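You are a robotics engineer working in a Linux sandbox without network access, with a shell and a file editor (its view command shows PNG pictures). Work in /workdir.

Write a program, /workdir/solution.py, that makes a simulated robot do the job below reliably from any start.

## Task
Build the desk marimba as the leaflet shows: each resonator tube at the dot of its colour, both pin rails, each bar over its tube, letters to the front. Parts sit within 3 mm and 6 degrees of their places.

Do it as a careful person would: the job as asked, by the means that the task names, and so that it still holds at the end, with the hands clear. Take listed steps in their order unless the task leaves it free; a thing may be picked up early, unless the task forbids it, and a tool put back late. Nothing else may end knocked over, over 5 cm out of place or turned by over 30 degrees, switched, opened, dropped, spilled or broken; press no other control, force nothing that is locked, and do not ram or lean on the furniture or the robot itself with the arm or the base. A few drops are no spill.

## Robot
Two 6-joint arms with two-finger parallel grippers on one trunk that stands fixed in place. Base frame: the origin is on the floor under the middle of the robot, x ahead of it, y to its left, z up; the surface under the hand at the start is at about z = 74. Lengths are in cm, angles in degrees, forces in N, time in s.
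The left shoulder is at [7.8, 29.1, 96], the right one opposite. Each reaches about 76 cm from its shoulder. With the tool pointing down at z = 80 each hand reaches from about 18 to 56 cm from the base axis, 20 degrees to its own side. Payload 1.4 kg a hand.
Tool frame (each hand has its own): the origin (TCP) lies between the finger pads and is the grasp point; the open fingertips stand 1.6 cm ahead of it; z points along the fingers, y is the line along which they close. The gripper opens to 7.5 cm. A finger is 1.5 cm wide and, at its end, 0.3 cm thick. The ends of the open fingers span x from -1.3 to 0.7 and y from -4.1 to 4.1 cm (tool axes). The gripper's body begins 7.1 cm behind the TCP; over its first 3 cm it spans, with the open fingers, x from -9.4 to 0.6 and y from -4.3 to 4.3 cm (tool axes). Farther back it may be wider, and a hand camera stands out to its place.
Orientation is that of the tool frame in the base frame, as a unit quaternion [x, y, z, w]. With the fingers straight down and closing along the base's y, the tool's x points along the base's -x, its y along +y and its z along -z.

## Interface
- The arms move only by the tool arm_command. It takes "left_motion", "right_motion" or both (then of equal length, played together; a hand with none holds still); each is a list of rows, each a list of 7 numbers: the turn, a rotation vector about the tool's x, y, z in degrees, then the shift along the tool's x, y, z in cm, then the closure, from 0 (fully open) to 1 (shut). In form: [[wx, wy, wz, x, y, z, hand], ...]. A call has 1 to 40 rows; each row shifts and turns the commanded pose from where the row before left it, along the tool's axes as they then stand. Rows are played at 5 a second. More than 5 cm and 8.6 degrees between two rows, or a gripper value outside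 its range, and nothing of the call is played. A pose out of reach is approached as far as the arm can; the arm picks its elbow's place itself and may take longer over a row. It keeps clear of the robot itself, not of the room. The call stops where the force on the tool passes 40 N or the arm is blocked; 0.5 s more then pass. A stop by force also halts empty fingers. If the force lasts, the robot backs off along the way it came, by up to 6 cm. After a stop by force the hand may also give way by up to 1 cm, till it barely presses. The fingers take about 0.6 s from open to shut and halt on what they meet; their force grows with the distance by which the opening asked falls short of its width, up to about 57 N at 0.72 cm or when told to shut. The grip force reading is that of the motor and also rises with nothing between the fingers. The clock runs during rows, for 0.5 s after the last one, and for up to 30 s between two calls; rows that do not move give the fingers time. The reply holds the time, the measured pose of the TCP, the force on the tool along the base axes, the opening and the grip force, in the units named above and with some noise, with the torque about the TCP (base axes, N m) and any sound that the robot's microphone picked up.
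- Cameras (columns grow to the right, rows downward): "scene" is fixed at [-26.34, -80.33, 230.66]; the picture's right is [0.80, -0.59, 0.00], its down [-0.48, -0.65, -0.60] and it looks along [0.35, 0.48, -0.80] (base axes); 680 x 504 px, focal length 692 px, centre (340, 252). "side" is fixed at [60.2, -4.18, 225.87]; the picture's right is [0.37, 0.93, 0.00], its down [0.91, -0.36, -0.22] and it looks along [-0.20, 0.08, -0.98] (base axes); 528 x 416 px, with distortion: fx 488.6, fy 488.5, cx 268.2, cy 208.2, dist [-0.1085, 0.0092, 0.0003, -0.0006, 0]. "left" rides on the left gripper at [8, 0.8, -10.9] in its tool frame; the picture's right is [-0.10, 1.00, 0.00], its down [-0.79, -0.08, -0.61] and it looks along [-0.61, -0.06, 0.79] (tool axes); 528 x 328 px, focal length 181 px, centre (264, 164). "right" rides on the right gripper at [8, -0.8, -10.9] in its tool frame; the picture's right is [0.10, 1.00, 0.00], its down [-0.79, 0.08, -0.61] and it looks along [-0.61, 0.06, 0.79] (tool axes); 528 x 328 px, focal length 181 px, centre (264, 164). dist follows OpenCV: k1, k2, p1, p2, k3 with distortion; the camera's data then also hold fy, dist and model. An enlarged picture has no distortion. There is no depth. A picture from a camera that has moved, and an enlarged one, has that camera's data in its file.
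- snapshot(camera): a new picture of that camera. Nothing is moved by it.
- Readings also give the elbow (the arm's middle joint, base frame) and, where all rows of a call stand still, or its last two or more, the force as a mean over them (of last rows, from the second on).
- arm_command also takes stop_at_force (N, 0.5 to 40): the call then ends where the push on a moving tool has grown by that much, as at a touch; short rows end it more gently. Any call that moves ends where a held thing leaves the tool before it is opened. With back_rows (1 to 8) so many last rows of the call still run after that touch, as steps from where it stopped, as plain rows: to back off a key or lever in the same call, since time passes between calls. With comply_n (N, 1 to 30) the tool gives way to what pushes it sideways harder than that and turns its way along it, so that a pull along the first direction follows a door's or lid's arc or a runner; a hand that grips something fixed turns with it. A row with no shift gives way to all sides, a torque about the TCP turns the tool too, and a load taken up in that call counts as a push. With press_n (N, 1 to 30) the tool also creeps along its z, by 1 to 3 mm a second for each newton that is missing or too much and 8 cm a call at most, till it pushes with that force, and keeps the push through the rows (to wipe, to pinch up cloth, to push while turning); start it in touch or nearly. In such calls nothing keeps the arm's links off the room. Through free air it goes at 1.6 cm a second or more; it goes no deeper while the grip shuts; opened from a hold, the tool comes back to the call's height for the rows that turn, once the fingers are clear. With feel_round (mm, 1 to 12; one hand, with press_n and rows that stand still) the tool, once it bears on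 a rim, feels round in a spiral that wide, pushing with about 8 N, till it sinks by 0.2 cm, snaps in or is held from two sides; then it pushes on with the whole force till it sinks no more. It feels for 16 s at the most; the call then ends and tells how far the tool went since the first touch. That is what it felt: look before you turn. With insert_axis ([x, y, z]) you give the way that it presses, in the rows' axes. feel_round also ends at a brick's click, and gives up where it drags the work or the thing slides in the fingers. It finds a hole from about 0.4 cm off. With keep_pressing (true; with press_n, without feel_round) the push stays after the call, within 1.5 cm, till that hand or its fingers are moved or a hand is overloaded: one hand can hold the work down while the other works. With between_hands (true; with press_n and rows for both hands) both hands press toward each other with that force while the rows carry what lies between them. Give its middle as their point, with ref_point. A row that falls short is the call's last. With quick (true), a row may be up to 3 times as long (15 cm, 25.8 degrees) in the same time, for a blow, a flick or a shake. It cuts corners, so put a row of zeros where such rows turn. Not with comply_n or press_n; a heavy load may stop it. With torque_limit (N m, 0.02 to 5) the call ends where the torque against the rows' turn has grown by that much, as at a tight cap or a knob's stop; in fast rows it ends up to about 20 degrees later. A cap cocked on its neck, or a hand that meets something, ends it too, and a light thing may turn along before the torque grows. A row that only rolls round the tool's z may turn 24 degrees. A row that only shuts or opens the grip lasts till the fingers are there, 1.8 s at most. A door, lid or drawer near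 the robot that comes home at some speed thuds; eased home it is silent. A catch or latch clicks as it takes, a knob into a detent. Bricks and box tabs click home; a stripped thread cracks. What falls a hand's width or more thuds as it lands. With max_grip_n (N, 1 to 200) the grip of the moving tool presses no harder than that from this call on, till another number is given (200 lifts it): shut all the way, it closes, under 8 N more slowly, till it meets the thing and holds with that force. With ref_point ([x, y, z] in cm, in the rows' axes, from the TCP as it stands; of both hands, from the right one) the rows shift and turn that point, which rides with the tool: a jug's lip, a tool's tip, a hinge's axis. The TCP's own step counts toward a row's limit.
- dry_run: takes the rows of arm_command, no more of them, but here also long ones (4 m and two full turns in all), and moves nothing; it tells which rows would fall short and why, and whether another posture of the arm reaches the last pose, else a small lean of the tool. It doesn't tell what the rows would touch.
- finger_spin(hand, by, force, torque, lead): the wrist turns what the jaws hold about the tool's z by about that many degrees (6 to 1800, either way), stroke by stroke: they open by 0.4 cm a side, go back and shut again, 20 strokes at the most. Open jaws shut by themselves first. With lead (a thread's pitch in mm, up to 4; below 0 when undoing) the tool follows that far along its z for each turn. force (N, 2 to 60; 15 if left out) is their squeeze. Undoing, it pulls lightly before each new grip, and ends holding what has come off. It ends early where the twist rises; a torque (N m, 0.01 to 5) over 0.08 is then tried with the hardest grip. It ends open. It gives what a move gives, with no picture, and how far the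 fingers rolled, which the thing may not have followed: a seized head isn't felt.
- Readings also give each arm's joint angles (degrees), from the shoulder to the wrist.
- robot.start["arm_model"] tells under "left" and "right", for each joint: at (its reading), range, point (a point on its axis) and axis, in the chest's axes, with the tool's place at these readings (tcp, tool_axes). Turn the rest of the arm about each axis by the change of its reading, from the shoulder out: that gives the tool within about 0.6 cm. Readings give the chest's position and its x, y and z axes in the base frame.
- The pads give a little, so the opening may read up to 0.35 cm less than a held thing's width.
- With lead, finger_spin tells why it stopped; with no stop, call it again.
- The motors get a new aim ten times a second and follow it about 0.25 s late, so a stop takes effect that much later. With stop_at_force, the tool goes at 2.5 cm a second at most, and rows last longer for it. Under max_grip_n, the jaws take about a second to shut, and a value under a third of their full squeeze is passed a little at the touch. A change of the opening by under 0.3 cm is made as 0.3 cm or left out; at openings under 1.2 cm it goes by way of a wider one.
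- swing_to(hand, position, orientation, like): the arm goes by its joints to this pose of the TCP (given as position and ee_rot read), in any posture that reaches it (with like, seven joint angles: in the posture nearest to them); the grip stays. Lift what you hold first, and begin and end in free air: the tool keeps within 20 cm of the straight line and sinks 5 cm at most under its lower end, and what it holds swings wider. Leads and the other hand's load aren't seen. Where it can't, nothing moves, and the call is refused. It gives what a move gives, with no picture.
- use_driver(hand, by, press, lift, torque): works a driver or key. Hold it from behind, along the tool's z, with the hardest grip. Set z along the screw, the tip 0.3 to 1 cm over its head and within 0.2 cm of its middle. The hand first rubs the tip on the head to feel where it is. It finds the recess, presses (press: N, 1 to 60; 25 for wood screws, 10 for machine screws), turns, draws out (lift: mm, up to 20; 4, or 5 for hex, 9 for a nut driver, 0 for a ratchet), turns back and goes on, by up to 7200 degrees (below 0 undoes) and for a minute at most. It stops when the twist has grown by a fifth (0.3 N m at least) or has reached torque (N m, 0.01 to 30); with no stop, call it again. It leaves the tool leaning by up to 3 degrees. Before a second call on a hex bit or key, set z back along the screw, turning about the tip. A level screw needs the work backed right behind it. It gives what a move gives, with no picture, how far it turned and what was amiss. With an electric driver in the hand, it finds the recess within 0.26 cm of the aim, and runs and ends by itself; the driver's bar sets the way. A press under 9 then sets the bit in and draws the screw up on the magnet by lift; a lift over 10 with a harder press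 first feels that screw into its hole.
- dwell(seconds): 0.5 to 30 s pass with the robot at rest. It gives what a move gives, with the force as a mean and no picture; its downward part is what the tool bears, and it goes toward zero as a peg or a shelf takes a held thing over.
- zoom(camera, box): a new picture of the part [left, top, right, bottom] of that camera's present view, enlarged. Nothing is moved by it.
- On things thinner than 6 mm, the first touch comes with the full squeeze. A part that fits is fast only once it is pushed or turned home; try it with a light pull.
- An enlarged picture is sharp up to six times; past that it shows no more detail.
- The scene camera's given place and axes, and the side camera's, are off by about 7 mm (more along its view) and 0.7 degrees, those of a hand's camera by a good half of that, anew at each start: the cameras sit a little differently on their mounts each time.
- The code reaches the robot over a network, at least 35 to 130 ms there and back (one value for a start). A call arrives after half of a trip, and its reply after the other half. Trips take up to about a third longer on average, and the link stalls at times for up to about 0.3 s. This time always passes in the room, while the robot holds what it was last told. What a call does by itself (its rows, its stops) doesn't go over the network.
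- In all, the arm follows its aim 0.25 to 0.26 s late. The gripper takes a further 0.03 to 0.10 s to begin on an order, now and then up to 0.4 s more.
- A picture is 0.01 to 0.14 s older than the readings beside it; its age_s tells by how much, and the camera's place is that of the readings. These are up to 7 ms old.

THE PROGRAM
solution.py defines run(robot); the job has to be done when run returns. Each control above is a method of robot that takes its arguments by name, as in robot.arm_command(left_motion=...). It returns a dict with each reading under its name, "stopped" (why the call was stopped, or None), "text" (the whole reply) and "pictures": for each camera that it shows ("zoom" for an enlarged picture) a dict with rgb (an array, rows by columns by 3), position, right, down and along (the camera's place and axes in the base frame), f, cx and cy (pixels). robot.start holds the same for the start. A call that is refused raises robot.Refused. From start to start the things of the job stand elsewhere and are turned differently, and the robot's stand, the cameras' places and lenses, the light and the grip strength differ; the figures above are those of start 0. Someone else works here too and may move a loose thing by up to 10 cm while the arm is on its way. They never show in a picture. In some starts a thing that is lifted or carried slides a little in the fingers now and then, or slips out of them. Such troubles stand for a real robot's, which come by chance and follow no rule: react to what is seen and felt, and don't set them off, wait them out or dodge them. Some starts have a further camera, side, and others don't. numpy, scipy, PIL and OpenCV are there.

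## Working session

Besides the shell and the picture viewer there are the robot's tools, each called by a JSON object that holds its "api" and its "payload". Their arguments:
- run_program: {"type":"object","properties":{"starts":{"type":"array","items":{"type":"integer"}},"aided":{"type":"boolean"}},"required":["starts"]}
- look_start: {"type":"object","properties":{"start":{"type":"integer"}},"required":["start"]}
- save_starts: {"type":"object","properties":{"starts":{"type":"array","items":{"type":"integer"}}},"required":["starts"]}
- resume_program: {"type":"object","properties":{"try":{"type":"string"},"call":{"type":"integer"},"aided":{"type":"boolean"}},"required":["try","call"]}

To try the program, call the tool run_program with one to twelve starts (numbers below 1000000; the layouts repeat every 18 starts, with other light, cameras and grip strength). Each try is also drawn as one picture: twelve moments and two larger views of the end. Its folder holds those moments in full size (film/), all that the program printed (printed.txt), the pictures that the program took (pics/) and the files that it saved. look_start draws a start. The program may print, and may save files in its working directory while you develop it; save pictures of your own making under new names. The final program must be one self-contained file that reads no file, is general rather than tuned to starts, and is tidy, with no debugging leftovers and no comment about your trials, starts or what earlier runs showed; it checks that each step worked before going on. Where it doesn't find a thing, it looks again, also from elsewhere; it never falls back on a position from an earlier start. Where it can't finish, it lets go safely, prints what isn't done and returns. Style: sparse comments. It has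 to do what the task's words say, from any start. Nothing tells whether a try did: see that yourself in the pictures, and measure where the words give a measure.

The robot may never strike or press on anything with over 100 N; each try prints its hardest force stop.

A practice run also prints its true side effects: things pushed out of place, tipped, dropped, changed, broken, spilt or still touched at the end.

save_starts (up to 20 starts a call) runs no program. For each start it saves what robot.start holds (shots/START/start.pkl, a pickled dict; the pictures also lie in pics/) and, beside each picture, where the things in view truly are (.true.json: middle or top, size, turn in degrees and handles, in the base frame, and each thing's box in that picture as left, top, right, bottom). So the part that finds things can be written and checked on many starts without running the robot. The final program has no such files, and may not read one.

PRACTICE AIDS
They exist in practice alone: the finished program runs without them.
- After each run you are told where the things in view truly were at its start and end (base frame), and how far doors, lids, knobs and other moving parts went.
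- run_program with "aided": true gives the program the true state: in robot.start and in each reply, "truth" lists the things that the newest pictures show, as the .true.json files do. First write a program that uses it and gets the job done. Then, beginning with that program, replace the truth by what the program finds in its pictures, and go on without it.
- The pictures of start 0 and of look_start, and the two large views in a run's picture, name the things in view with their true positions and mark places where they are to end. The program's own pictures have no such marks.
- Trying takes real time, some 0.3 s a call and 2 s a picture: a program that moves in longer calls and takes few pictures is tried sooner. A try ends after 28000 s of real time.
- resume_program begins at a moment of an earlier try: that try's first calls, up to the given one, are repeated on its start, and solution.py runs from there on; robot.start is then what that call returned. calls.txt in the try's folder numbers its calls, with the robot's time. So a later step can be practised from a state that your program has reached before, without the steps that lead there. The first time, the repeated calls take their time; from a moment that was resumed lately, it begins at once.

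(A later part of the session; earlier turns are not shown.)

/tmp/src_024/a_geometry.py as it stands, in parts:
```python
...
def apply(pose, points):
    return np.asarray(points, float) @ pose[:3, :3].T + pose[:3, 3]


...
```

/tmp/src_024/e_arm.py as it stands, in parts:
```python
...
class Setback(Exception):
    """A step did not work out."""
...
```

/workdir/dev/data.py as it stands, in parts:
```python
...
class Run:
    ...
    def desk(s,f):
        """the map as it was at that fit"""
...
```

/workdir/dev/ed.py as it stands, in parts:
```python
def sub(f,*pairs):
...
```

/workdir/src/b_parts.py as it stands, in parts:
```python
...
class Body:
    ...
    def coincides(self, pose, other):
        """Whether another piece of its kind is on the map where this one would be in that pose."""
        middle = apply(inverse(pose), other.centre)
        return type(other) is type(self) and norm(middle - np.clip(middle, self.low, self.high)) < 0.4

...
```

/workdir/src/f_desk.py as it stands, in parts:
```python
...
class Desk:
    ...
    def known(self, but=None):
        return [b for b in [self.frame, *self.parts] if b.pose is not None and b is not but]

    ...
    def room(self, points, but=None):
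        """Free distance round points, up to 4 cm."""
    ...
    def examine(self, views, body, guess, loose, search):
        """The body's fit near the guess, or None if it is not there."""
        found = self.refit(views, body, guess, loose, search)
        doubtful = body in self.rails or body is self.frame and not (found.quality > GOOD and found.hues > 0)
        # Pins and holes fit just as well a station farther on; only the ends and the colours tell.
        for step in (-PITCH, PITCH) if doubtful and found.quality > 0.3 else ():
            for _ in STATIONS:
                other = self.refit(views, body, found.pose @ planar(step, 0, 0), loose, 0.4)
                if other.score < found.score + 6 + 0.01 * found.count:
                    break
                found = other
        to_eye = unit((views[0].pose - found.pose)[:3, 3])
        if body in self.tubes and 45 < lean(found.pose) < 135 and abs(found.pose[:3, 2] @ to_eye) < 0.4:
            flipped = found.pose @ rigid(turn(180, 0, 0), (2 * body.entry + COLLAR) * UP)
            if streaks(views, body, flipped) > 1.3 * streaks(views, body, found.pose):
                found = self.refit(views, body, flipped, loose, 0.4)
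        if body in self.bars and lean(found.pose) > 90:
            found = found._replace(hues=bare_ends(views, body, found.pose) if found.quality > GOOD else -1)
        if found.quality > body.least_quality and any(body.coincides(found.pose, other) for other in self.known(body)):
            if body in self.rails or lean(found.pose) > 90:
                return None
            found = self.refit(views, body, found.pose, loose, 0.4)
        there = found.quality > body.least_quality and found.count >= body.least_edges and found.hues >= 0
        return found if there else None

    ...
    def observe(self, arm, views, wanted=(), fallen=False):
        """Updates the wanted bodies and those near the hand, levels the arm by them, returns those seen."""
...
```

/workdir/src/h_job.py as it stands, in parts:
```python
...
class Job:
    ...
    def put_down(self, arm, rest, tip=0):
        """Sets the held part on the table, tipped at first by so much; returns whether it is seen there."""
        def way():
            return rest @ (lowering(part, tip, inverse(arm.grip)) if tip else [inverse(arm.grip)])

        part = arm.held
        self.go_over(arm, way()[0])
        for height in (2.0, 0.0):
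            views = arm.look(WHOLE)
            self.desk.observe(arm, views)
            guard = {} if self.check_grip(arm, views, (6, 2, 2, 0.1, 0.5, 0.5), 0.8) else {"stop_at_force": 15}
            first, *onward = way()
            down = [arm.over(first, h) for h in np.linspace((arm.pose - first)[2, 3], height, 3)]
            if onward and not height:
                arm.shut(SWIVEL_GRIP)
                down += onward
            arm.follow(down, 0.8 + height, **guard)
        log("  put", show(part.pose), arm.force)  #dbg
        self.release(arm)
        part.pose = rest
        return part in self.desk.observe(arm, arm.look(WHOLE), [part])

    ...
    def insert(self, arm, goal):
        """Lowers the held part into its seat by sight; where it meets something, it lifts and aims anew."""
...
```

```bash
cd /workdir; cat dev/ed.py; cat src/e_arm.py
```

```text
def sub(f,*pairs):
    import glob
    f=glob.glob('/workdir/src/'+f+'_*.py')[0] if len(f)==1 else f
    s=open(f).read()
    for a,b in zip(pairs[::2],pairs[1::2]):
        if isinstance(a,tuple):
            i=s.index(a[0]); j=s.index(a[1],i) if a[1] else len(s); s=s[:i]+(b[:-len(a[1])] if a[1] and b.endswith(a[1]) else b)+s[j:]
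        else:
            assert a in s,a; s=s.replace(a,b)
    open(f,'w').write(s)
# ---------------------------------------------------------------- driving an arm

# Parts of a hand camera's field: left, top, right, bottom.
WHOLE, MIDDLE, FINGERTIPS = (0, 0, 1, 1), (0.17, 0, 0.83, 0.66), (0.32, 0.28, 0.68, 0.64)
HALVES = (0, 0, 0.6, 0.6), (0.4, 0, 1, 0.6)


class Setback(Exception):
    """A step did not work out."""


class Arm:
    """One arm and its camera. Poses are true ones: the readings' tilt and height errors are learnt."""

    def __init__(self, robot, hand):
        self.robot, self.hand = robot, hand
        self.note(robot.start)
        picture = robot.start["pictures"].get(hand) or self.picture(WHOLE)
        self.size = picture["rgb"].shape[1::-1]
        axes = Rotation.from_matrix(np.transpose([picture[k] for k in ("right", "down", "along")]))
        self.mount = inverse(self.reading) @ rigid(axes.as_matrix(), picture["position"])
        self.white = np.percentile(picture["rgb"], 85, axis=(0, 1))
        self.home = rigid(pointing(0), (26, 38 * SIDE[hand], 98))
        self.opening, self.held, self.grip = FULL_GAP, None, None
        self.postures, self.errors, self.weights = np.zeros((0, 6)), np.zeros((0, 3)), np.zeros((0, 3))

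    def note(self, reply):
        rot = Rotation.from_quat(reply[f"{self.hand}_ee_rot"]).as_matrix()
        self.reading = rigid(rot, reply[f"{self.hand}_position"])
        self.gap = reply[f"{self.hand}_finger_gap"]
        self.force = np.array(reply[f"{self.hand}_ft_force"])

    def kinship(self, postures):
        return 1 + np.exp(-0.5 * (norm(postures[..., None, :] - self.postures) / 70) ** 2)

    def corrected(self, poses, sign=1):
        """True poses for readings or, with sign -1, the readings that give true poses."""
        q = joint_angles(self.hand, poses)
        error = sign * self.kinship(q) @ self.weights
        tilt = Rotation.from_rotvec(q[..., :1] * UP, degrees=True).apply(error * (1, 1, 0))
        poses = poses.copy()
        poses[..., :3, :3] = Rotation.from_rotvec(tilt, degrees=True).as_matrix() @ poses[..., :3, :3]
        poses[..., 2, 3] += error[..., 2]
        return poses

    def learn(self, change):
        """Takes in that the hand is truly tilted about x and y, and higher, by so much more."""
        q = joint_angles(self.hand, self.reading)
        error = self.kinship(q) @ self.weights + turn(0, 0, -q[0]) @ change
        apart = norm(self.postures - q) > 8
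        self.postures, self.errors = np.vstack([self.postures[apart], q]), np.vstack([self.errors[apart], error])
        noise = np.diag(np.r_[np.full(apart.sum(), 0.02), 1e-5])
        self.weights = np.linalg.solve(self.kinship(self.postures) + noise, self.errors)

    @property
    def pose(self):
        return self.corrected(self.reading)

    def margin(self, poses):
        """Both the true joints and their readings have to stay in range."""
        return np.minimum(reach_margin(self.hand, poses), reach_margin(self.hand, self.corrected(poses, -1)))

    def within_reach(self, pose, margin=2):
        """The pose, moved toward or away from the arm's base as little as is needed to reach it."""
        out = unit((apply(pose, WRIST) - ARM_BASE[self.hand]) * (1, 1, 0))
        shifts = np.arange(-25, 25, 0.25)
        poses = np.array([shifted(pose, s * out) for s in shifts])
        return poses[np.argmax(np.minimum(self.margin(poses), margin) - 0.01 * np.abs(shifts))]

    def play(self, steps, rest=1, **options):
        closure = max(1 - self.opening / FULL_GAP, 0)
        steps = np.diff(np.cumsum([np.zeros(6), *steps, *np.zeros((rest, 6))], 0).round(2), axis=0)
        rows = [[*step, float(closure)] for step in steps.round(2).tolist()]
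        for first in range(0, len(rows), 40):
            reply = self.robot.arm_command(**{f"{self.hand}_motion": rows[first:first + 40]}, **options)
            self.note(reply)
            if self.held:
                self.held.pose = self.pose @ self.grip
                if self.gap < 0.6 * self.held.width:
                    part, self.held = self.held, None
                    raise Setback(f"the {part.name} slipped out")
            if reply["stopped"] and "stop_at_force" in options:
                return
            if reply["stopped"]:
                raise Setback(f"the {self.hand} arm was stopped: {reply['stopped']}")

    def follow(self, poses, pace=3.2, **options):
        steps, last = [], self.reading
        for pose in poses:
            start, aim = last, self.corrected(pose, -1)
            whole = inverse(start) @ aim
            count = 1 + int(max(norm(whole[:3, 3]), norm(turn_of(whole)) / 2.5) / pace)
            for i in range(count):
                reached = blend(start, aim, (i + 1) / count)
                step, last = inverse(last) @ reached, reached
                steps.append([*turn_of(step), *step[:3, 3]])
        self.play(steps, **options)

    def settle(self, target, points, within, rounds=3):
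        """Comes down to the target, always the same way so that friction acts alike, till the points are there."""
        start = run_up(self.hand, target)
        for _ in range(rounds):
            self.follow([start, start, target], 0.7)
            off = apply(self.pose, points) - apply(target, points)
            if norm(off * (1, 1, 0.4)).max() < within:
                break

    @property
    def outside(self):
        """Points on the hand and on what it holds, in the tool frame."""
        points = gripper(max(self.gap, self.opening))
        return np.vstack([points, apply(self.grip, self.held.shell)]) if self.held else points

    def over(self, pose, height, room=None):
        """A pose so much higher, within reach and, the higher the more, clear of the robot's base plate."""
        room = min(0.45 * height, 2.2) if room is None else room
        points = apply(raised(pose, height), self.outside)
        out = next((x for x in np.arange(0, 8, 0.25) if plate_room(points + (x, 0, 0)).min() >= room), 8)
        return self.within_reach(shifted(pose, (out, 0, height)), min(2 * room - 2, 2))

    def travel(self, target, level):
        """Goes up until all is above the level, then across, to as near over the target as the arm gets."""
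        def lack(pose):
            return max(0, level - apply(pose, self.outside)[:, 2].min())

        up = lack(self.pose)
        rise = [self.over(self.pose, height) for height in (*np.arange(3, up, 3), up)]
        end = self.over(target, lack(target), 2.2)
        across = [self.within_reach(raised(pose, lack(pose))) for pose in crossing(self.hand, rise[-1], end)]
        self.follow(rise[:-1] + across)
        log("travel", self.hand, show(end), "off", self.pose[:3, 3] - end[:3, 3], joint_angles(self.hand, self.reading).round())  #dbg
        if norm(self.pose[:3, 3] - end[:3, 3]) > 1:
            self.follow([end])
        if norm(self.pose[:3, 3] - end[:3, 3]) > 4:
            raise Setback(f"the {self.hand} arm fell short")

    def swing_home(self):
        aim = self.corrected(self.home, -1)
        self.note(self.robot.swing_to(hand=self.hand, position=aim[:3, 3].tolist(),
                                      orientation=Rotation.from_matrix(aim[:3, :3]).as_quat().tolist()))

    def open_to(self, gap):
        self.opening, self.held = min(gap, FULL_GAP), None
        self.play([], rest=3)

    def shut(self, force=40):
        self.opening = 0.0
        self.play([], rest=6, max_grip_n=force)

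    def picture(self, crop):
        if crop == WHOLE:
            return self.robot.snapshot(camera=self.hand)["pictures"][self.hand]
        corners = [round(share * side) for share, side in zip(crop, 2 * self.size)]
        return self.robot.zoom(camera=self.hand, box=corners)["pictures"]["zoom"]

    def look(self, *crops):
        """Views of the given parts of the camera's field."""
        tool = self.pose
        pad = grid((-0.15, 0.15), (-0.1, 0.1), (0.2,))
        hidden = [(finger(side, self.gap)[:, None] + pad).reshape(-1, 3) for side in (-1, 1)]
        hidden = [apply(tool, points) for points in hidden + [grid((-9.4, 1.5), (-4.8, 4.8), (-6.5, -12))]]
        return [View(self.picture(crop), tool @ self.mount, self.white, hidden) for crop in crops]

    def calibrate(self):
        """Finds the camera's white from the table and its place on the hand from the fingertips."""
        whites, brightest = [], 0
        for tilt, inward in ((30, 15), (-12, 15), (15, 7), (0, 0)):
            place = self.home[:3, 3] + (tilt / 4, -SIDE[self.hand] * inward, 0)
            self.travel(rigid(pointing(0, tilt), place), TABLE + 18)
            view = self.look(WHOLE)[0]
            pixels = view.project(grid(np.arange(26, 52.0), SIDE[self.hand] * np.arange(10, 44.0), [TABLE]))
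            colours = view.rgb[view.cells(pixels[view.sees(pixels)])] * self.white
            whites.append(np.median(colours[colours.sum(1) >= np.percentile(colours.sum(1), 60)], 0))
            close = self.picture(FINGERTIPS)
            brightest = np.maximum(brightest, cv2.GaussianBlur(close["rgb"], (0, 0), 1))
        self.white = np.median(whites, 0)
        view = View({**close, "rgb": brightest}, self.mount, self.white)
        cv2.imwrite(f"tips_{self.hand}.png", brightest[..., ::-1])  #dbg
        light = view.rgb.max(2)
        _, labels = cv2.connectedComponents((light < np.percentile(light, (8, 60)) @ (0.6, 0.4)).astype(np.uint8))
        lhs, rhs = np.zeros((3, 3)), np.zeros(3)
        for side, roots in zip((-1, 1), np.array_split(labels[-1], 2)):
            cells = np.argwhere(labels == np.bincount(roots[roots > 0], minlength=1).argmax())
            top = cells[cells[:, 0] < cells[:, 0].min() + 7]
            ray = unit(view.rays(np.array([[top[:, 1].mean() + 0.5, top[:, 0].min()]]))[0])
            across = np.eye(3) - np.outer(ray, ray)
            lhs, rhs = lhs + across, rhs + across @ (0.5, side * (self.gap / 2 + 0.12), 1.5)
        place = np.linalg.lstsq(lhs, rhs, rcond=None)[0]
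        log("mount", self.hand, self.gap, place - self.mount[:3, 3], self.white)  #dbg
        if norm(place - self.mount[:3, 3]) < 2.6:
            self.mount[:3, 3] = place
```

```bash
cd /workdir; grep -n "stopped" runs/030_start1861/printed.txt | cut -c1-250; n=$(grep -n "stopped" runs/030_start1861/printed.txt | head -1 | cut -d: -f1); sed -n "$((n-22)),$((n+8))p" runs/030_start1861/printed.txt | cut -c1-260
```

```text
2:pink tube: the right arm was stopped: stopped in row 1 (right hand): the force on the toolsed: invalid option -- '2'
Usage: sed [OPTION]... {script-only-if-no-other-script} [input-file]...

  -n, --quiet, --silent
                 suppress automatic printing of pattern space
      --debug
                 annotate program execution
  -e script, --expression=script
                 add the script to the commands to be executed
  -f script-file, --file=script-file
                 add the contents of script-file to the commands to be executed
  --follow-symlinks
                 follow symlinks when processing in place
  -i[SUFFIX], --in-place[=SUFFIX]
                 edit files in place (makes backup if SUFFIX supplied)
  -l N, --line-length=N
                 specify the desired line-wrap length for the 'l' command
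  --posix
                 disable all GNU extensions.
  -E, -r, --regexp-extended
                 use extended regular expressions in the script
                 (for portability use POSIX -E).
  -s, --separate
                 consider files as separate rather than as a single,
                 continuous long stream.
      --sandbox
                 operate in sandbox mode (disable e/r/w commands).
  -u, --unbuffered
                 load minimal amounts of data from the input files and flush
                 the output buffers more often
  -z, --null-data
                 separate lines by NUL characters
      --help     display this help and exit
      --version  output version information and exit

If no -e, --expression, -f, or --file option is given, then the first
non-option argument is taken as the sed script to interpret.  All
remaining arguments are names of input files; if no input files are
specified, then the standard input is read.

GNU sed home page: <https://www.gnu.org/software/sed/>.
General help using GNU software: <https://www.gnu.org/gethelp/>.
```

```bash
cd /workdir; dev/lg 30_1861 285 322 330
```

```text
285 at [.04 -.02 .03] [.8 .4 .6]
286 gap 3.46 [-.6 .5 .7]
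288 travel right (21.4 -38.5 90.8 y18 t0 r-0) off [-.05 .08 -.13] [-20. -15. 135. 57. -. -38.]
289 grip 1.00/53 [-.45 -.22 .] [-.04 -.08 .04]
289 destination direct -1.5 best .5
290 TEXT stopped in row 8 (right hand): the held thing left the tool; the commanded pose is now the measured one
290 !! pink tube: the pink tube slipped out
292 travel right (28.7 -27.4 90.8 y54 t-0 r-1) off [. . .] [13. -3. 124. 56. . -40.]
293 travel right (24.0 -36.0 95.0 y-0 t-12 r0) off [.23 .13 -.13] [-13. . 115. 73. -2. -13.]
297 observe right level [-.4 .49 .33] | frame .75/464 [-.42 -.42 -.03] | teal bar 1.00/54 [.59 -.22 -.13] | front rail .79/663 [-.86 -.22 .25] | red bar .93/117 [.1 -1.64 -.08] | pink bar .96/74 [.38 -1.18 -.16] | rear rail .65/712 [-.44 -.41 .38] | pink tube 1.00/86 [-49.58 26.75 .42]
297 plan pink tube 1 right (28.1 -28.9 77.0 y61 t-0 r0) makeshift 0 totals [11.63 16.67 16.3]
298 travel right (28.1 -28.9 88.7 y61 t-0 r0) off [-.35 -.29 .02] [11. -3. 129. 52. -. -49.]
299 observe right level [-.19 -.92 -.25] | pink tube .96/28 [-49.79 27.12 1.12] | teal bar 1.00/54 [.15 -.07 -.12] | red bar .98/101 [.03 -.38 -.09] | pink bar 1.00/110 [-.1 -.14 -.04]
299 pick 4.0 off [-.36 1.42 -10.31] [1.17 -1.68 -1.2] change [-.64 1.17 .] [. . -.13]
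301 observe right level [-.07 -.13 -.07] | pink tube .98/34 [-50.04 26.49 1.17] | teal bar 1.00/68 [.69 -.64 -.06] | red bar 1.00/142 [-.09 -.02 -.04] | pink bar .98/106 [.05 .09 .03]
301 pick 1.7 off [-.29 .08 -2.4] [-.14 .2 .65] change [-.62 1.36 .] [-. . -.69]
303 observe right level [.05 -.05 .04] | pink tube .94/54 [-49.8 26.91 1.3] | teal bar 1.00/106 [-.19 -.02 .03] | red bar 1.00/115 [-.25 .14 -.05]
303 pick 1.7 off [-.04 -.05 .11] [.17 . .42] change [-.63 1.33 .] [-. . -.35]
305 at [.04 -.07 .13] [-.5 -.3 -.2]
306 gap 3.39 [.7 -.2 .7]
308 grip 1.00/22 [.48 .27 .] [.02 -.09 -.06]
308 destination direct inf best 2.4
309 travel right (31.3 8.3 90.5 y120 t1 r0) off [.5 .07 .04] [60. 48. 52. 76. 1. -58.]
310 missed purple bar
310 observe right level [.3 -.29 -.04] | frame .90/459 [.12 -.27 -.04] | front rail .94/192 [.65 -1.41 .07] | rear rail .90/263 [.43 -1.01 .13] | orange bar .93/107 [-1.11 .31 .01] | yellow bar 1.00/53 [-1.52 1.25 -.06]
310 grip 1.00/21 [-.18 .27 -.] [.02 -.18 .04]
312 missed purple bar
312 missed orange bar
312 observe right level [. -.02 -.12] | frame .96/397 [.05 -.12 -.03] | front rail .89/234 [.08 -.94 .01] | rear rail .84/238 [-.08 -.33 .03]
312 grip .95/20 [1.05 .13 .] [.01 -. .06]
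313 put (31.4 5.2 76.9 y-130 t21 r82) [-9.6 .6 30.2]
314 TEXT stopped in row 1 (right hand): the force on the tool passed its limit at 40 N (the readings are from after the stop); the commanded pose is now the measured one
314 !! pink tube: the right arm was stopped: stopped in row 1 (right hand): the force on the tool passed its limit at 40 N (the readings are from after the stop); the commanded pose is now the measured one
315 travel right (29.4 7.5 88.9 y119 t1 r5) off [.22 .02 -.24] [61. 47. 59. 73. 4. -58.]
316 travel right (26.0 -38.0 98.0 y-0 t-0 r0) off [-.21 .06 .3] [-18. -7. 111. 72. . -19.]
317 travel left (26.0 12.0 98.0 y-0 t-0 r0) off [-.11 .23 .] [-35. 5. 99. 74. -2. -34.]
321 observe left level [.46 .53 .27] | frame .79/1529 [-.03 -.25 -.04] | front rail .82/1016 [.48 .73 .18] | rear rail .74/1505 [.25 -.6 .04] | purple bar .77/109 [.37 -1.11 -.31] | orange bar .92/97 [-.43 -1.88 -.37] | pink tube .86/58 [1.46 4.95 3.23]
321 plan pink tube 2 right (30.4 5.8 76.0 y48 t41 r0) makeshift 0 totals [8.66]
322 travel left (26.0 38.0 98.0 y-0 t-0 r0) off [-.45 -.23 .] [18. -5. 111. 74. -1. 17.]
```

```bash
cd /workdir; python3 - <<'E'
import sys; sys.path.insert(0,'dev')
from ed import sub
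sub('h','''            self.desk.observe(arm, views)
            guard =''','''            self.desk.observe(arm, views)
            if rest is not self.source and self.desk.room(apply(rest, part.shell), part).min() <= 0:
                raise Setback(f"there is no room to put the {part.name} down")
            guard =''')
sub('f','''        if found.quality > body.least_quality and any(body.coincides(found.pose, other) for other in self.known(body)):
''','''        taken = any(body.coincides(found.pose, other) for other in self.known(body))
        if taken and found.quality > body.least_quality:
''')
E
python3 dev/build.py; cat dev/build.py; sed -n 1,99p src/d_kinematics.py
```

```text
1758 lines
import glob,sys,re
src=''.join(open(f).read().rstrip('\n')+'\n\n\n' for f in sorted(glob.glob('/workdir/src/*.py'))).rstrip('\n')+'\n'
if 'final' in sys.argv:
    src=''.join(l for l in src.splitlines(True) if not l.rstrip().endswith('#dbg'))
else:
    src+=open('/workdir/dev/debug.py').read()+'KINDS=%r\n'%([a for a in sys.argv[1:] if not a.endswith('.py')] or ['tube','rail','bar'],)
    for a in sys.argv[1:]:
        if a.endswith('.py'): src+=open(a).read()
open('/workdir/solution.py','w').write(src); compile(src,'s','exec'); print(src.count('\n'),'lines')
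# ---------------------------------------------------------------- the arms' geometry

HANDS = ("left", "right")
SIDE = {"left": 1, "right": -1}
UPPER_ARM, FOREARM, WRIST_LINK, ELBOW_STRAIGHT = 26.4, 25.23, 7.4, 13.77
WRIST = np.array([-4.4, 0, -16.63])
CAMERA_BLOCK = np.array([8.8, 0, -12.3])
ARM_BASE = {hand: np.array([6.0, 30.0 * SIDE[hand], 96.0]) for hand in HANDS}
BASE_PLATE = np.array([(-16.4, -42.3, 78.4), (16.4, 42.3, 84.7)])
FULL_GAP = 7.5


def joint_angles(hand, poses):
    """Swing, shoulder, elbow, wrist pitch, wrist yaw and roll for tool poses (..., 4, 4)."""
    x, y, z = (poses[..., :3, i] for i in range(3))
    wrist = poses[..., :3, 3] + poses[..., :3, :3] @ WRIST - ARM_BASE[hand]
    out = unit(wrist * (1, 1, 0))
    pitch = np.arctan2((z * out).sum(-1), z[..., 2]) % (2 * np.pi)
    r = (wrist * out).sum(-1) - 2.0 - WRIST_LINK * np.sin(pitch)
    h = wrist[..., 2] - WRIST_LINK * np.cos(pitch)
    cosine = (r * r + h * h - UPPER_ARM ** 2 - FOREARM ** 2) / (2 * UPPER_ARM * FOREARM)
    bend = np.arccos(np.clip(cosine, -1, 1))
    shoulder = np.arctan2(r, h) - np.arctan2(FOREARM * np.sin(bend), UPPER_ARM + FOREARM * np.cos(bend))
    elbow = bend + np.radians(ELBOW_STRAIGHT)
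    hinge = -np.cos(pitch)[..., None] * out + np.sin(pitch)[..., None] * UP
    return np.degrees(np.stack([
        np.arctan2(out[..., 1], out[..., 0]), shoulder, elbow - np.maximum(cosine - 1, 0),
        pitch - shoulder - elbow, np.arcsin(np.clip((z * np.cross(UP, out)).sum(-1), -1, 1)),
        np.arctan2((hinge * y).sum(-1), -(hinge * x).sum(-1))], -1))


def reach_margin(hand, poses):
    """Degrees that the tightest joint has left, or their like in stretch; below zero is out of reach."""
    q = joint_angles(hand, poses)
    joints = np.minimum(q - (-120, -40, 0, -88, -70, -118), (120, 118, 168, 88, 70, 118) - q).min(-1)
    slack = (UPPER_ARM + FOREARM) * (1 - np.cos(np.radians(q[..., 2] - ELBOW_STRAIGHT) / 2)) - 0.6
    tip = poses[..., :2, 3] - ARM_BASE[hand][:2]
    apart = np.minimum(norm(tip) - 11, norm(tip + poses[..., :2, :3] @ CAMERA_BLOCK) - 9)
    return np.minimum(joints, 5 * np.minimum(slack, apart))


def plate_room(points):
    return norm(points - np.clip(points, *BASE_PLATE))


def sight_room(tools, spots):
    """By how much the hand camera's line of sight to a spot passes the robot's base plate."""
    eyes = tools[..., :3, 3] + tools[..., :3, :3] @ CAMERA_BLOCK
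    return np.min([plate_room(eyes + share * (spots - eyes)) for share in np.linspace(0.1, 0.8, 12)], 0)


def run_up(hand, pose):
    """A pose just above, from which every joint turns past its friction on the way down."""
    nudged = np.array([pose @ rigid(turn(step[:3]), step[3:]) for step in 0.01 * np.eye(6)])
    slopes = (joint_angles(hand, nudged) - joint_angles(hand, pose)) / 0.01
    step = np.linalg.lstsq(slopes.T, (-0.35, -1.2, -1.8, 3.0, 0.8, 0.8), rcond=None)[0].clip(-2.5, 2.5)
    return pose @ rigid(turn(step[:3]), step[3:])


def crossing(hand, start, end):
    """Poses along a straight way on which the wrist's joints turn evenly, and so within their range."""
    ends = joint_angles(hand, np.array([start, end]))
    wrists = np.c_[ends[:, 1:4].sum(1), -ends[:, 4], ends[:, 5]]
    count = 2 + int(max(norm(end[:3, 3] - start[:3, 3]) / 3, norm(wrists[1] - wrists[0]) / 6))
    poses = []
    for at, angles in zip(np.linspace(start[:3, 3], end[:3, 3], count), np.linspace(*wrists, count)):
        rot, out = Rotation.from_euler("YXZ", angles, degrees=True).as_matrix(), (at - ARM_BASE[hand])[:2]
        aside = np.degrees(np.arcsin(np.clip(rot[1] @ WRIST / norm(out), -1, 1)))
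        poses.append(rigid(turn(0, 0, heading(out) + aside) @ rot, at))
    return poses


def wrist_motor(hand, poses):
    """Points near the end of the motor that stands out from the wrist, for each tool pose."""
    wrist = carry(poses, [WRIST])[:, 0]
    side = unit(np.cross(UP, wrist - ARM_BASE[hand]))
    hinge = unit(np.cross(poses[:, :3, 2], side))
    return wrist[:, None] + grid([8.3], (-2, 0, 2), (-2, 0, 2)) @ np.stack([hinge, side, np.cross(hinge, side)], 1)


def finger(side, gap, faces=(0, 1)):
    """Points on a finger's inner (0) and outer (1) face, in the tool frame."""
    levels = (-7.0, -5.5, -4.0, -2.0, 0.0, 1.5)
    points = []
    for z in (1.5, 1.0, 0.5, *range(0, -8, -1)):
        back = np.interp(z, levels, (-9.5, -8.4, -5.2, -3.2, -1.9, -1.2))
        thickness = np.interp(z, levels, (2.5, 2.5, 1.7, 0.9, 0.6, 0.3))
        points.append(grid(np.linspace(back, 0.65, 5), [side * (gap / 2 + f * thickness) for f in faces], [z]))
    return np.vstack(points)


def gripper(gap):
    """Points on the outside of the hand, in the tool frame."""
    return np.vstack([finger(-1, gap, [1]), finger(1, gap, [1]),
                      grid(np.linspace(-9.4, 0.6, 4), np.linspace(-4.3, 4.3, 4), [-7.1]),
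                      grid((-9.4, 0.6), (-4.3, 4.3), [-9]), *(ring(-4.4, 0, z, 5, 6) for z in (-14, -19, -24)),
                      CAMERA_BLOCK + grid((-1.4, 1.4), (-2, 2), (-1.4, 1.4)), [(4, 0, -11)]])
```

{"api": "run_program", "payload": {"starts": [4021,1861,2119,218,219,220,221,222,223,224]}}

```text
start 4021: the program ran to its end; ended at 1158 s after 762 calls; force stops 0; side effects: none; picture: runs/031_start4021/film.png
truly, at the start (base frame, cm): marimba frame middle [37.7, 1.0, 78.9], turned -90.0 degrees; resonator tube middle [23.0, 37.0, 77.7], turned -105.0 degrees; tone bar middle [47.7, -30.3, 74.7], turned -95.0 degrees; resonator tube middle [29.6, -30.0, 77.2], turned -83.0 degrees; tone bar middle [45.9, 28.9, 74.7], turned -91.0 degrees; resonator tube middle [22.2, 23.5, 76.8], turned -102.0 degrees; tone bar middle [38.8, 35.4, 74.7], turned -88.0 degrees; resonator tube middle [22.3, -44.4, 76.6], turned -77.0 degrees; tone bar middle [36.6, -44.2, 74.7], turned -99.0 degrees; resonator tube middle [19.3, 45.9, 76.3], turned -60.0 degrees; tone bar middle [36.7, -22.9, 74.7], turned -89.0 degrees; resonator tube middle [18.5, -24.2, 76.0], turned -95.0 degrees; tone bar middle [41.1, 46.4, 74.7], turned -122.0 degrees; resonator tube middle [24.6, 30.2, 75.7], turned -125.0 degrees; tone bar middle [38.6, 23.3, 74.7], turned -91.0 degrees; resonator tube middle [21.1, -38.1, 75.6], turned -65.0 degrees
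truly, at the end (base frame, cm): marimba frame middle [37.7, 1.0, 78.9], turned -90.0 degrees; resonator tube middle [37.5, 15.2, 79.1], turned -135.0 degrees; tone bar middle [37.6, 15.4, 84.4], turned -90.0 degrees; resonator tube middle [37.6, 11.2, 79.6], turned -54.0 degrees; tone bar middle [37.7, 11.3, 84.4], turned -90.0 degrees; tone bar middle [37.7, 7.2, 84.4], turned -90.0 degrees; resonator tube middle [37.6, 2.9, 80.1], turned 8.0 degrees; tone bar middle [37.6, 3.1, 84.4], turned -90.0 degrees; resonator tube middle [37.7, -1.1, 80.5], turned -144.0 degrees; tone bar middle [37.7, -1.0, 84.4], turned -90.0 degrees; resonator tube middle [37.6, -5.2, 80.8], turned -124.0 degrees; tone bar middle [37.7, -5.1, 84.4], turned -90.0 degrees; tone bar middle [37.7, -9.2, 84.4], turned -90.0 degrees; resonator tube middle [37.8, -13.5, 81.2], turned -15.0 degrees; tone bar middle [37.7, -13.5, 84.4], turned -90.0 degrees; pin rail middle [32.7, 1.0, 84.2], turned -87.0 degrees
front rail: the front rail slipped out
purple bar: the purple bar slipped out
The marimba is built.

start 1861: the program ran to its end; ended at 869 s after 548 calls; force stops 0; side effects: dm tube4 on the floor; picture: runs/031_start1861/film.png
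truly, at the start (base frame, cm): marimba frame middle [37.7, 1.0, 78.9], turned -90.0 degrees; resonator tube middle [23.0, 37.0, 77.7], turned -105.0 degrees; tone bar middle [47.7, -30.3, 74.7], turned -95.0 degrees; resonator tube middle [29.6, -30.0, 77.2], turned -83.0 degrees; tone bar middle [45.9, 28.9, 74.7], turned -91.0 degrees; resonator tube middle [22.2, 23.5, 76.8], turned -102.0 degrees; tone bar middle [38.8, 35.4, 74.7], turned -88.0 degrees; resonator tube middle [22.3, -44.4, 76.6], turned -77.0 degrees; tone bar middle [36.6, -44.2, 74.7], turned -99.0 degrees; resonator tube middle [19.3, 45.9, 76.3], turned -60.0 degrees; tone bar middle [36.7, -22.9, 74.7], turned -89.0 degrees; resonator tube middle [18.5, -24.2, 76.0], turned -95.0 degrees; tone bar middle [41.1, 46.4, 74.7], turned -122.0 degrees; resonator tube middle [24.6, 30.2, 75.7], turned -125.0 degrees; tone bar middle [38.6, 23.3, 74.7], turned -91.0 degrees; resonator tube middle [21.1, -38.1, 75.6], turned -65.0 degrees
truly, at the end (base frame, cm): marimba frame middle [37.6, 1.0, 78.9], turned -90.0 degrees; resonator tube middle [37.5, 15.4, 79.1], turned -143.0 degrees; tone bar middle [47.7, -30.3, 74.7], turned -95.0 degrees; resonator tube middle [37.5, 11.1, 79.6], turned -2.0 degrees; tone bar middle [45.9, 28.9, 74.7], turned -91.0 degrees; resonator tube middle [37.5, 7.2, 80.0], turned 166.0 degrees; tone bar middle [38.8, 35.4, 74.7], turned -88.0 degrees; resonator tube middle [-10.0, -35.9, 2.6], turned -141.0 degrees; tone bar middle [36.6, -44.2, 74.7], turned -99.0 degrees; resonator tube middle [37.6, -1.0, 80.5], turned 176.0 degrees; tone bar middle [36.7, -22.9, 74.7], turned -89.0 degrees; resonator tube middle [37.7, -5.1, 80.8], turned -130.0 degrees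; tone bar middle [41.1, 46.4, 74.7], turned -122.0 degrees; resonator tube middle [37.8, -9.4, 81.0], turned 158.0 degrees; tone bar middle [38.6, 23.3, 74.7], turned -91.0 degrees; resonator tube middle [37.8, -13.4, 81.2], turned -20.0 degrees
green tube: the green tube slipped out
purple tube: the purple tube slipped out
Stopped: a step of the leaflet could not be finished
Not in place: green tube, rear rail, front rail, red bar, orange bar, yellow bar, green ba

start 2119: the program ran to its end; ended at 960 s after 687 calls; force stops 0; side effects: none; picture: runs/031_start2119/film.png
truly, at the start (base frame, cm): marimba frame middle [39.8, 9.8, 78.9], turned -94.0 degrees; resonator tube middle [21.0, 47.4, 77.7], turned -89.0 degrees; tone bar middle [44.1, -21.1, 74.7], turned -85.0 degrees; resonator tube middle [27.4, -21.2, 77.2], turned -91.0 degrees; tone bar middle [40.0, 39.0, 74.7], turned -88.0 degrees; resonator tube middle [19.5, 30.5, 76.8], turned -104.0 degrees; tone bar middle [37.5, 46.5, 74.7], turned -94.0 degrees; resonator tube middle [28.0, -38.5, 76.6], turned -112.0 degrees; tone bar middle [47.8, -33.5, 74.7], turned -94.0 degrees; resonator tube middle [18.0, 54.4, 76.3], turned -103.0 degrees; tone bar middle [48.2, -13.8, 74.7], turned -94.0 degrees; resonator tube middle [32.1, -14.5, 76.0], turned -82.0 degrees; tone bar middle [37.4, 55.0, 74.7], turned -73.0 degrees; resonator tube middle [22.5, 37.5, 75.7], turned -76.0 degrees; tone bar middle [39.5, 33.5, 74.7], turned -90.0 degrees; resonator tube middle [20.0, -25.9, 75.6], turned -127.0 degrees
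truly, at the end (base frame, cm): marimba frame middle [39.8, 9.8, 78.9], turned -94.0 degrees; resonator tube middle [40.7, 24.2, 79.1], turned 151.0 degrees; tone bar middle [40.7, 24.3, 84.4], turned -94.0 degrees; resonator tube middle [40.6, 20.1, 79.6], turned -123.0 degrees; tone bar middle [40.6, 20.2, 84.4], turned -94.0 degrees; resonator tube middle [40.3, 15.9, 80.0], turned 179.0 degrees; tone bar middle [40.3, 16.1, 84.4], turned -94.0 degrees; resonator tube middle [39.9, 11.8, 80.1], turned 15.0 degrees; tone bar middle [39.9, 12.0, 84.4], turned -94.0 degrees; resonator tube middle [39.6, 7.8, 80.5], turned 141.0 degrees; tone bar middle [39.7, 7.9, 84.4], turned -94.0 degrees; resonator tube middle [39.4, 3.6, 80.8], turned -86.0 degrees; tone bar middle [39.3, 3.8, 84.4], turned -94.0 degrees; tone bar middle [39.2, -0.3, 84.4], turned -94.0 degrees; resonator tube middle [38.7, -4.4, 81.2], turned 176.0 degrees; tone bar middle [38.8, -4.5, 84.4], turned -94.0 degrees
The marimba is built.

start 218: the program ran to its end; ended at 1051 s after 720 calls; force stops 0; side effects: none; picture: runs/031_start218/film.png
truly, at the start (base frame, cm): marimba frame middle [47.3, -4.7, 78.9], turned -90.0 degrees; resonator tube middle [30.7, 31.5, 77.7], turned -95.0 degrees; tone bar middle [56.5, -36.2, 74.7], turned -93.0 degrees; resonator tube middle [28.0, -30.2, 77.2], turned -76.0 degrees; tone bar middle [51.7, 25.0, 74.7], turned -94.0 degrees; resonator tube middle [38.5, 18.0, 76.8], turned -84.0 degrees; tone bar middle [49.3, 31.7, 74.7], turned -90.0 degrees; resonator tube middle [39.3, -55.1, 76.6], turned -58.0 degrees; tone bar middle [59.6, -50.7, 74.7], turned -89.0 degrees; resonator tube middle [30.5, 37.3, 76.3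], turned -60.0 degrees; tone bar middle [51.5, -28.1, 74.7], turned -98.0 degrees; resonator tube middle [34.6, -32.8, 76.0], turned -109.0 degrees; tone bar middle [47.1, 39.6, 74.7], turned -109.0 degrees; resonator tube middle [29.6, 21.7, 75.7], turned -94.0 degrees; tone bar middle [54.1, 19.1, 74.7], turned -90.0 degrees; resonator tube middle [34.2, -41.2, 75.6], turned -96.0 degrees
truly, at the end (base frame, cm): marimba frame middle [47.3, -4.7, 78.9], turned -90.0 degrees; resonator tube middle [47.1, 9.7, 79.1], turned -161.0 degrees; tone bar middle [47.1, 9.8, 84.4], turned -89.0 degrees; resonator tube middle [47.3, 5.4, 79.6], turned 42.0 degrees; tone bar middle [47.2, 5.7, 84.4], turned -89.0 degrees; resonator tube middle [47.1, 1.3, 80.0], turned -108.0 degrees; tone bar middle [47.2, 1.6, 84.4], turned -90.0 degrees; resonator tube middle [47.2, -2.8, 80.1], turned 45.0 degrees; tone bar middle [47.2, -2.5, 84.4], turned -90.0 degrees; resonator tube middle [47.4, -6.8, 80.5], turned -172.0 degrees; tone bar middle [47.2, -6.6, 84.4], turned -90.0 degrees; resonator tube middle [47.4, -11.0, 80.8], turned -22.0 degrees; tone bar middle [47.2, -10.9, 84.4], turned -89.0 degrees; resonator tube middle [47.3, -14.9, 81.0], turned -75.0 degrees; tone bar middle [47.2, -14.8, 84.4], turned -90.0 degrees; resonator tube middle [47.3, -19.2, 81.2], turned 4.0 degrees
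The marimba is built.

start 219: the program ran to its end; ended at 1080 s after 740 calls; force stops 0; side effects: none; picture: runs/031_start219/film.png
truly, at the start (base frame, cm): marimba frame middle [50.0, 16.1, 78.9], turned -88.0 degrees; resonator tube middle [22.8, 53.1, 77.7], turned -99.0 degrees; tone bar middle [43.5, -16.2, 74.7], turned -90.0 degrees; resonator tube middle [27.3, -15.2, 77.2], turned -88.0 degrees; tone bar middle [46.7, 45.2, 74.7], turned -92.0 degrees; resonator tube middle [29.1, 37.0, 76.8], turned -99.0 degrees; tone bar middle [44.4, 51.6, 74.7], turned -87.0 degrees; resonator tube middle [24.0, -32.0, 76.6], turned -92.0 degrees; tone bar middle [43.2, -29.0, 74.7], turned -100.0 degrees; resonator tube middle [38.4, 58.1, 76.3], turned -64.0 degrees; tone bar middle [50.0, -10.1, 74.7], turned -96.0 degrees; resonator tube middle [27.0, -8.4, 76.0], turned -98.0 degrees; tone bar middle [51.3, 58.6, 74.7], turned -98.0 degrees; resonator tube middle [25.1, 45.4, 75.7], turned -80.0 degrees; tone bar middle [44.5, 38.5, 74.7], turned -90.0 degrees; resonator tube middle [27.1, -23.7, 75.6], turned -77.0 degrees
truly, at the end (base frame, cm): marimba frame middle [50.0, 16.1, 78.9], turned -88.0 degrees; resonator tube middle [49.4, 30.5, 79.1], turned 153.0 degrees; tone bar middle [49.4, 30.6, 84.4], turned -88.0 degrees; resonator tube middle [49.6, 26.4, 79.6], turned -89.0 degrees; tone bar middle [49.5, 26.5, 84.4], turned -88.0 degrees; resonator tube middle [49.7, 22.3, 80.0], turned -177.0 degrees; tone bar middle [49.7, 22.4, 84.4], turned -88.0 degrees; resonator tube middle [49.8, 18.1, 80.1], turned -104.0 degrees; tone bar middle [50.0, 18.3, 84.4], turned -88.0 degrees; resonator tube middle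 [50.2, 14.2, 80.5], turned -161.0 degrees; tone bar middle [50.1, 14.2, 84.4], turned -88.0 degrees; resonator tube middle [50.2, 10.0, 80.8], turned -84.0 degrees; tone bar middle [50.3, 10.0, 84.4], turned -89.0 degrees; resonator tube middle [50.4, 5.9, 81.0], turned 141.0 degrees; tone bar middle [50.3, 6.0, 84.4], turned -88.0 degrees; resonator tube middle [50.6, 1.8, 81.2], turned -96.0 degrees
The marimba is built.

start 220: the program ran to its end; ended at 874 s after 628 calls; force stops 0; side effects: none; picture: runs/031_start220/film.png
truly, at the start (base frame, cm): marimba frame middle [42.2, 9.0, 78.9], turned -82.0 degrees; resonator tube middle [22.9, 45.8, 77.7], turned -59.0 degrees; tone bar middle [43.2, -22.4, 74.7], turned -90.0 degrees; resonator tube middle [29.2, -20.8, 77.2], turned -97.0 degrees; tone bar middle [37.7, 39.2, 74.7], turned -86.0 degrees; resonator tube middle [18.1, 35.3, 76.8], turned -88.0 degrees; tone bar middle [41.2, 46.9, 74.7], turned -92.0 degrees; resonator tube middle [24.4, -35.5, 76.6], turned -111.0 degrees; tone bar middle [41.1, -36.2, 74.7], turned -117.0 degrees; resonator tube middle [22.8, 54.7, 76.3], turned -76.0 degrees; tone bar middle [45.0, -15.1, 74.7], turned -89.0 degrees; resonator tube middle [23.1, -14.8, 76.0], turned -99.0 degrees; tone bar middle [40.1, 55.9, 74.7], turned -97.0 degrees; resonator tube middle [23.9, 39.4, 75.7], turned -91.0 degrees; tone bar middle [35.3, 32.3, 74.7], turned -90.0 degrees; resonator tube middle [21.8, -28.5, 75.6], turned -102.0 degrees
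truly, at the end (base frame, cm): marimba frame middle [42.2, 9.1, 78.9], turned -82.0 degrees; resonator tube middle [40.3, 23.3, 79.1], turned -148.0 degrees; tone bar middle [40.3, 23.4, 84.4], turned -82.0 degrees; resonator tube middle [40.9, 19.2, 79.6], turned -83.0 degrees; tone bar middle [40.9, 19.4, 84.4], turned -82.0 degrees; resonator tube middle [41.5, 15.1, 80.0], turned 168.0 degrees; tone bar middle [41.5, 15.3, 84.4], turned -82.0 degrees; resonator tube middle [42.0, 11.0, 80.1], turned 44.0 degrees; tone bar middle [41.9, 11.2, 84.4], turned -82.0 degrees; resonator tube middle [42.4, 6.9, 80.5], turned -127.0 degrees; tone bar middle [42.4, 7.2, 84.4], turned -82.0 degrees; resonator tube middle [43.0, 3.0, 80.8], turned -107.0 degrees; tone bar middle [43.1, 3.1, 84.4], turned -83.0 degrees; resonator tube middle [43.5, -1.0, 81.0], turned 142.0 degrees; tone bar middle [43.6, -0.9, 84.4], turned -82.0 degrees; resonator tube middle [44.2, -5.0, 81.2], turned -129.0 degrees
The marimba is built.

start 221: the program ran to its end; ended at 1095 s after 712 calls; force stops 0; side effects: none; picture: runs/031_start221/film.png
truly, at the start (base frame, cm): marimba frame middle [48.3, 10.9, 78.9], turned -96.0 degrees; resonator tube middle [31.4, 45.6, 77.7], turned -111.0 degrees; tone bar middle [48.6, -22.0, 74.7], turned -88.0 degrees; resonator tube middle [32.6, -20.2, 77.2], turned -103.0 degrees; tone bar middle [47.4, 40.2, 74.7], turned -88.0 degrees; resonator tube middle [29.8, 32.9, 76.8], turned -65.0 degrees; tone bar middle [47.5, 46.8, 74.7], turned -86.0 degrees; resonator tube middle [44.1, -38.4, 76.6], turned -113.0 degrees; tone bar middle [61.0, -37.0, 74.7], turned -92.0 degrees; resonator tube middle [34.0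, 54.8, 76.3], turned -109.0 degrees; tone bar middle [47.5, -14.6, 74.7], turned 86.0 degrees; resonator tube middle [33.5, -14.5, 76.0], turned -90.0 degrees; tone bar middle [55.6, 56.8, 74.7], turned -97.0 degrees; resonator tube middle [31.0, 39.3, 75.7], turned -83.0 degrees; tone bar middle [49.9, 34.1, 74.7], turned -94.0 degrees; resonator tube middle [30.5, -29.5, 75.6], turned -95.0 degrees
truly, at the end (base frame, cm): marimba frame middle [48.3, 10.9, 78.9], turned -96.0 degrees; resonator tube middle [49.7, 25.0, 79.1], turned -111.0 degrees; tone bar middle [49.8, 25.3, 84.4], turned -96.0 degrees; resonator tube middle [49.4, 21.1, 79.6], turned -12.0 degrees; tone bar middle [49.4, 21.2, 84.4], turned -96.0 degrees; resonator tube middle [48.9, 17.0, 80.0], turned -143.0 degrees; tone bar middle [49.0, 17.1, 84.4], turned -96.0 degrees; resonator tube middle [48.5, 12.8, 80.1], turned -51.0 degrees; tone bar middle [48.7, 13.1, 84.4], turned -96.0 degrees; resonator tube middle [48.0, 8.9, 80.5], turned 138.0 degrees; tone bar middle [48.2, 9.0, 84.4], turned -96.0 degrees; resonator tube middle [47.7, 4.8, 80.8], turned -90.0 degrees; tone bar middle [47.8, 4.9, 84.4], turned -96.0 degrees; tone bar middle [47.4, 0.8, 84.4], turned -96.0 degrees; resonator tube middle [46.8, -3.5, 81.2], turned -28.0 degrees; tone bar middle [46.8, -3.3, 84.4], turned -95.0 degrees
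The marimba is built.

start 222: the program ran to its end; ended at 1119 s after 752 calls; force stops 0; side effects: none; picture: runs/031_start222/film.png
truly, at the start (base frame, cm): marimba frame middle [44.9, 4.6, 78.9], turned -112.0 degrees; resonator tube middle [23.4, 42.2, 77.7], turned -99.0 degrees; tone bar middle [42.4, -26.5, 74.7], turned -88.0 degrees; resonator tube middle [19.4, -24.8, 77.2], turned -99.0 degrees; tone bar middle [41.0, 34.1, 74.7], turned -89.0 degrees; resonator tube middle [22.7, 29.3, 76.8], turned -73.0 degrees; tone bar middle [40.7, 41.4, 74.7], turned -97.0 degrees; resonator tube middle [24.6, -39.0, 76.6], turned -92.0 degrees; tone bar middle [46.0, -39.5, 74.7], turned -104.0 degrees; resonator tube middle [24.0, 50.9, 76.3], turned -54.0 degrees; tone bar middle [37.9, -20.5, 74.7], turned -86.0 degrees; resonator tube middle [19.6, -19.1, 76.0], turned -104.0 degrees; tone bar middle [43.8, 52.0, 74.7], turned -96.0 degrees; resonator tube middle [17.8, 35.5, 75.7], turned -99.0 degrees; tone bar middle [40.8, 28.1, 74.7], turned -91.0 degrees; resonator tube middle [22.2, -33.0, 75.6], turned -86.0 degrees
truly, at the end (base frame, cm): marimba frame middle [44.9, 4.6, 78.9], turned -112.0 degrees; resonator tube middle [50.3, 18.0, 79.1], turned 129.0 degrees; tone bar middle [50.3, 18.1, 84.4], turned -112.0 degrees; resonator tube middle [48.8, 14.1, 79.6], turned 54.0 degrees; tone bar middle [48.7, 14.3, 84.4], turned -112.0 degrees; resonator tube middle [47.3, 10.2, 80.0], turned -68.0 degrees; tone bar middle [47.2, 10.5, 84.4], turned -112.0 degrees; resonator tube middle [45.8, 6.4, 80.1], turned 38.0 degrees; tone bar middle [45.7, 6.7, 84.4], turned -112.0 degrees; resonator tube middle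 [44.3, 2.8, 80.5], turned -129.0 degrees; tone bar middle [44.2, 2.9, 84.4], turned -112.0 degrees; resonator tube middle [42.6, -0.9, 80.8], turned -158.0 degrees; tone bar middle [42.7, -0.9, 84.4], turned -112.0 degrees; resonator tube middle [41.2, -5.0, 81.0], turned 114.0 degrees; tone bar middle [41.1, -4.7, 84.4], turned -112.0 degrees; resonator tube middle [39.5, -8.7, 81.2], turned -55.0 degrees
red tube: the frame is not where it was
The marimba is built.

start 223: the program ran to its end; ended at 1145 s after 750 calls; force stops 0; side effects: none; picture: runs/031_start223/film.png
truly, at the start (base frame, cm): marimba frame middle [37.7, 1.0, 78.9], turned -90.0 degrees; resonator tube middle [23.0, 37.0, 77.7], turned -105.0 degrees; tone bar middle [47.7, -30.3, 74.7], turned -95.0 degrees; resonator tube middle [29.6, -30.0, 77.2], turned -83.0 degrees; tone bar middle [45.9, 28.9, 74.7], turned -91.0 degrees; resonator tube middle [22.2, 23.5, 76.8], turned -102.0 degrees; tone bar middle [38.8, 35.4, 74.7], turned -88.0 degrees; resonator tube middle [22.3, -44.4, 76.6], turned -77.0 degrees; tone bar middle [36.6, -44.2, 74.7], turned -99.0 degrees; resonator tube middle [19.3, 45.9, 76.3], turned -60.0 degrees; tone bar middle [36.7, -22.9, 74.7], turned -89.0 degrees; resonator tube middle [18.5, -24.2, 76.0], turned -95.0 degrees; tone bar middle [41.1, 46.4, 74.7], turned -122.0 degrees; resonator tube middle [24.6, 30.2, 75.7], turned -125.0 degrees; tone bar middle [38.6, 23.3, 74.7], turned -91.0 degrees; resonator tube middle [21.1, -38.1, 75.6], turned -65.0 degrees
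truly, at the end (base frame, cm): marimba frame middle [37.8, 1.0, 78.9], turned -90.0 degrees; resonator tube middle [37.8, 15.4, 79.1], turned -151.0 degrees; tone bar middle [37.7, 15.5, 84.4], turned -90.0 degrees; resonator tube middle [37.7, 11.4, 79.6], turned -45.0 degrees; tone bar middle [37.8, 11.4, 84.4], turned -90.0 degrees; resonator tube middle [37.7, 7.3, 80.0], turned 163.0 degrees; tone bar middle [37.9, 7.3, 84.4], turned -90.0 degrees; resonator tube middle [37.9, 3.0, 80.1], turned 4.0 degrees; tone bar middle [37.7, 3.2, 84.4], turned -90.0 degrees; resonator tube middle [37.7, -0.9, 80.5], turned -141.0 degrees; tone bar middle [37.8, -0.9, 84.4], turned -90.0 degrees; resonator tube middle [37.9, -5.1, 80.8], turned -125.0 degrees; tone bar middle [37.8, -5.0, 84.4], turned -90.0 degrees; resonator tube middle [37.8, -9.2, 81.0], turned 104.0 degrees; tone bar middle [37.9, -9.1, 84.4], turned -90.0 degrees; resonator tube middle [37.8, -13.4, 81.2], turned -13.0 degrees
red bar: the red bar slipped out
red bar: the red bar slipped out
The marimba is built.

start 224: the program ran to its end; ended at 1135 s after 769 calls; force stops 0; side effects: none; picture: runs/031_start224/film.png
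truly, at the start (base frame, cm): marimba frame middle [47.2, 15.8, 78.9], turned -98.0 degrees; resonator tube middle [34.9, 58.1, 77.7], turned -112.0 degrees; tone bar middle [45.6, -16.3, 74.7], turned -92.0 degrees; resonator tube middle [26.8, -15.7, 77.2], turned -102.0 degrees; tone bar middle [54.4, 43.7, 74.7], turned -89.0 degrees; resonator tube middle [25.2, 38.0, 76.8], turned -63.0 degrees; tone bar middle [46.4, 51.9, 74.7], turned -87.0 degrees; resonator tube middle [31.4, -32.7, 76.6], turned -68.0 degrees; tone bar middle [48.3, -28.0, 74.7], turned -87.0 degrees; resonator tube middle [27.8, 56.5, 76.3], turned -81.0 degrees; tone bar middle [47.8, -8.3, 74.7], turned -100.0 degrees; resonator tube middle [22.6, -7.4, 76.0], turned -91.0 degrees; tone bar middle [47.7, 59.5, 74.7], turned -103.0 degrees; resonator tube middle [32.4, 47.6, 75.7], turned -56.0 degrees; tone bar middle [44.5, 38.5, 74.7], turned -90.0 degrees; resonator tube middle [24.1, -24.6, 75.6], turned -74.0 degrees
truly, at the end (base frame, cm): marimba frame middle [47.2, 15.8, 78.9], turned -98.0 degrees; resonator tube middle [49.2, 30.0, 79.1], turned -94.0 degrees; tone bar middle [49.3, 30.1, 84.4], turned -98.0 degrees; resonator tube middle [48.6, 26.0, 79.6], turned 8.0 degrees; tone bar middle [48.7, 25.8, 84.4], turned -98.0 degrees; resonator tube middle [48.0, 22.0, 80.0], turned 176.0 degrees; tone bar middle [48.0, 21.9, 84.4], turned -98.0 degrees; resonator tube middle [47.5, 18.0, 80.1], turned -47.0 degrees; tone bar middle [47.4, 17.9, 84.4], turned -98.0 degrees; resonator tube middle [46.9, 13.9, 80.5], turned 167.0 degrees; tone bar middle [46.9, 13.9, 84.4], turned -98.0 degrees; resonator tube middle [46.3, 9.9, 80.8], turned -142.0 degrees; tone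 bar middle [46.4, 9.7, 84.4], turned -99.0 degrees; resonator tube middle [45.7, 5.8, 81.0], turned -157.0 degrees; tone bar middle [45.8, 5.7, 84.4], turned -98.0 degrees; resonator tube middle [45.1, 1.5, 81.2], turned -114.0 degrees
red bar: the red bar is not where it was
red bar: the red bar is not where it was
red bar: the red bar is not where it was
red bar: the red bar is not where it was
red bar: the red bar is not where it was
The marimba is built.
```

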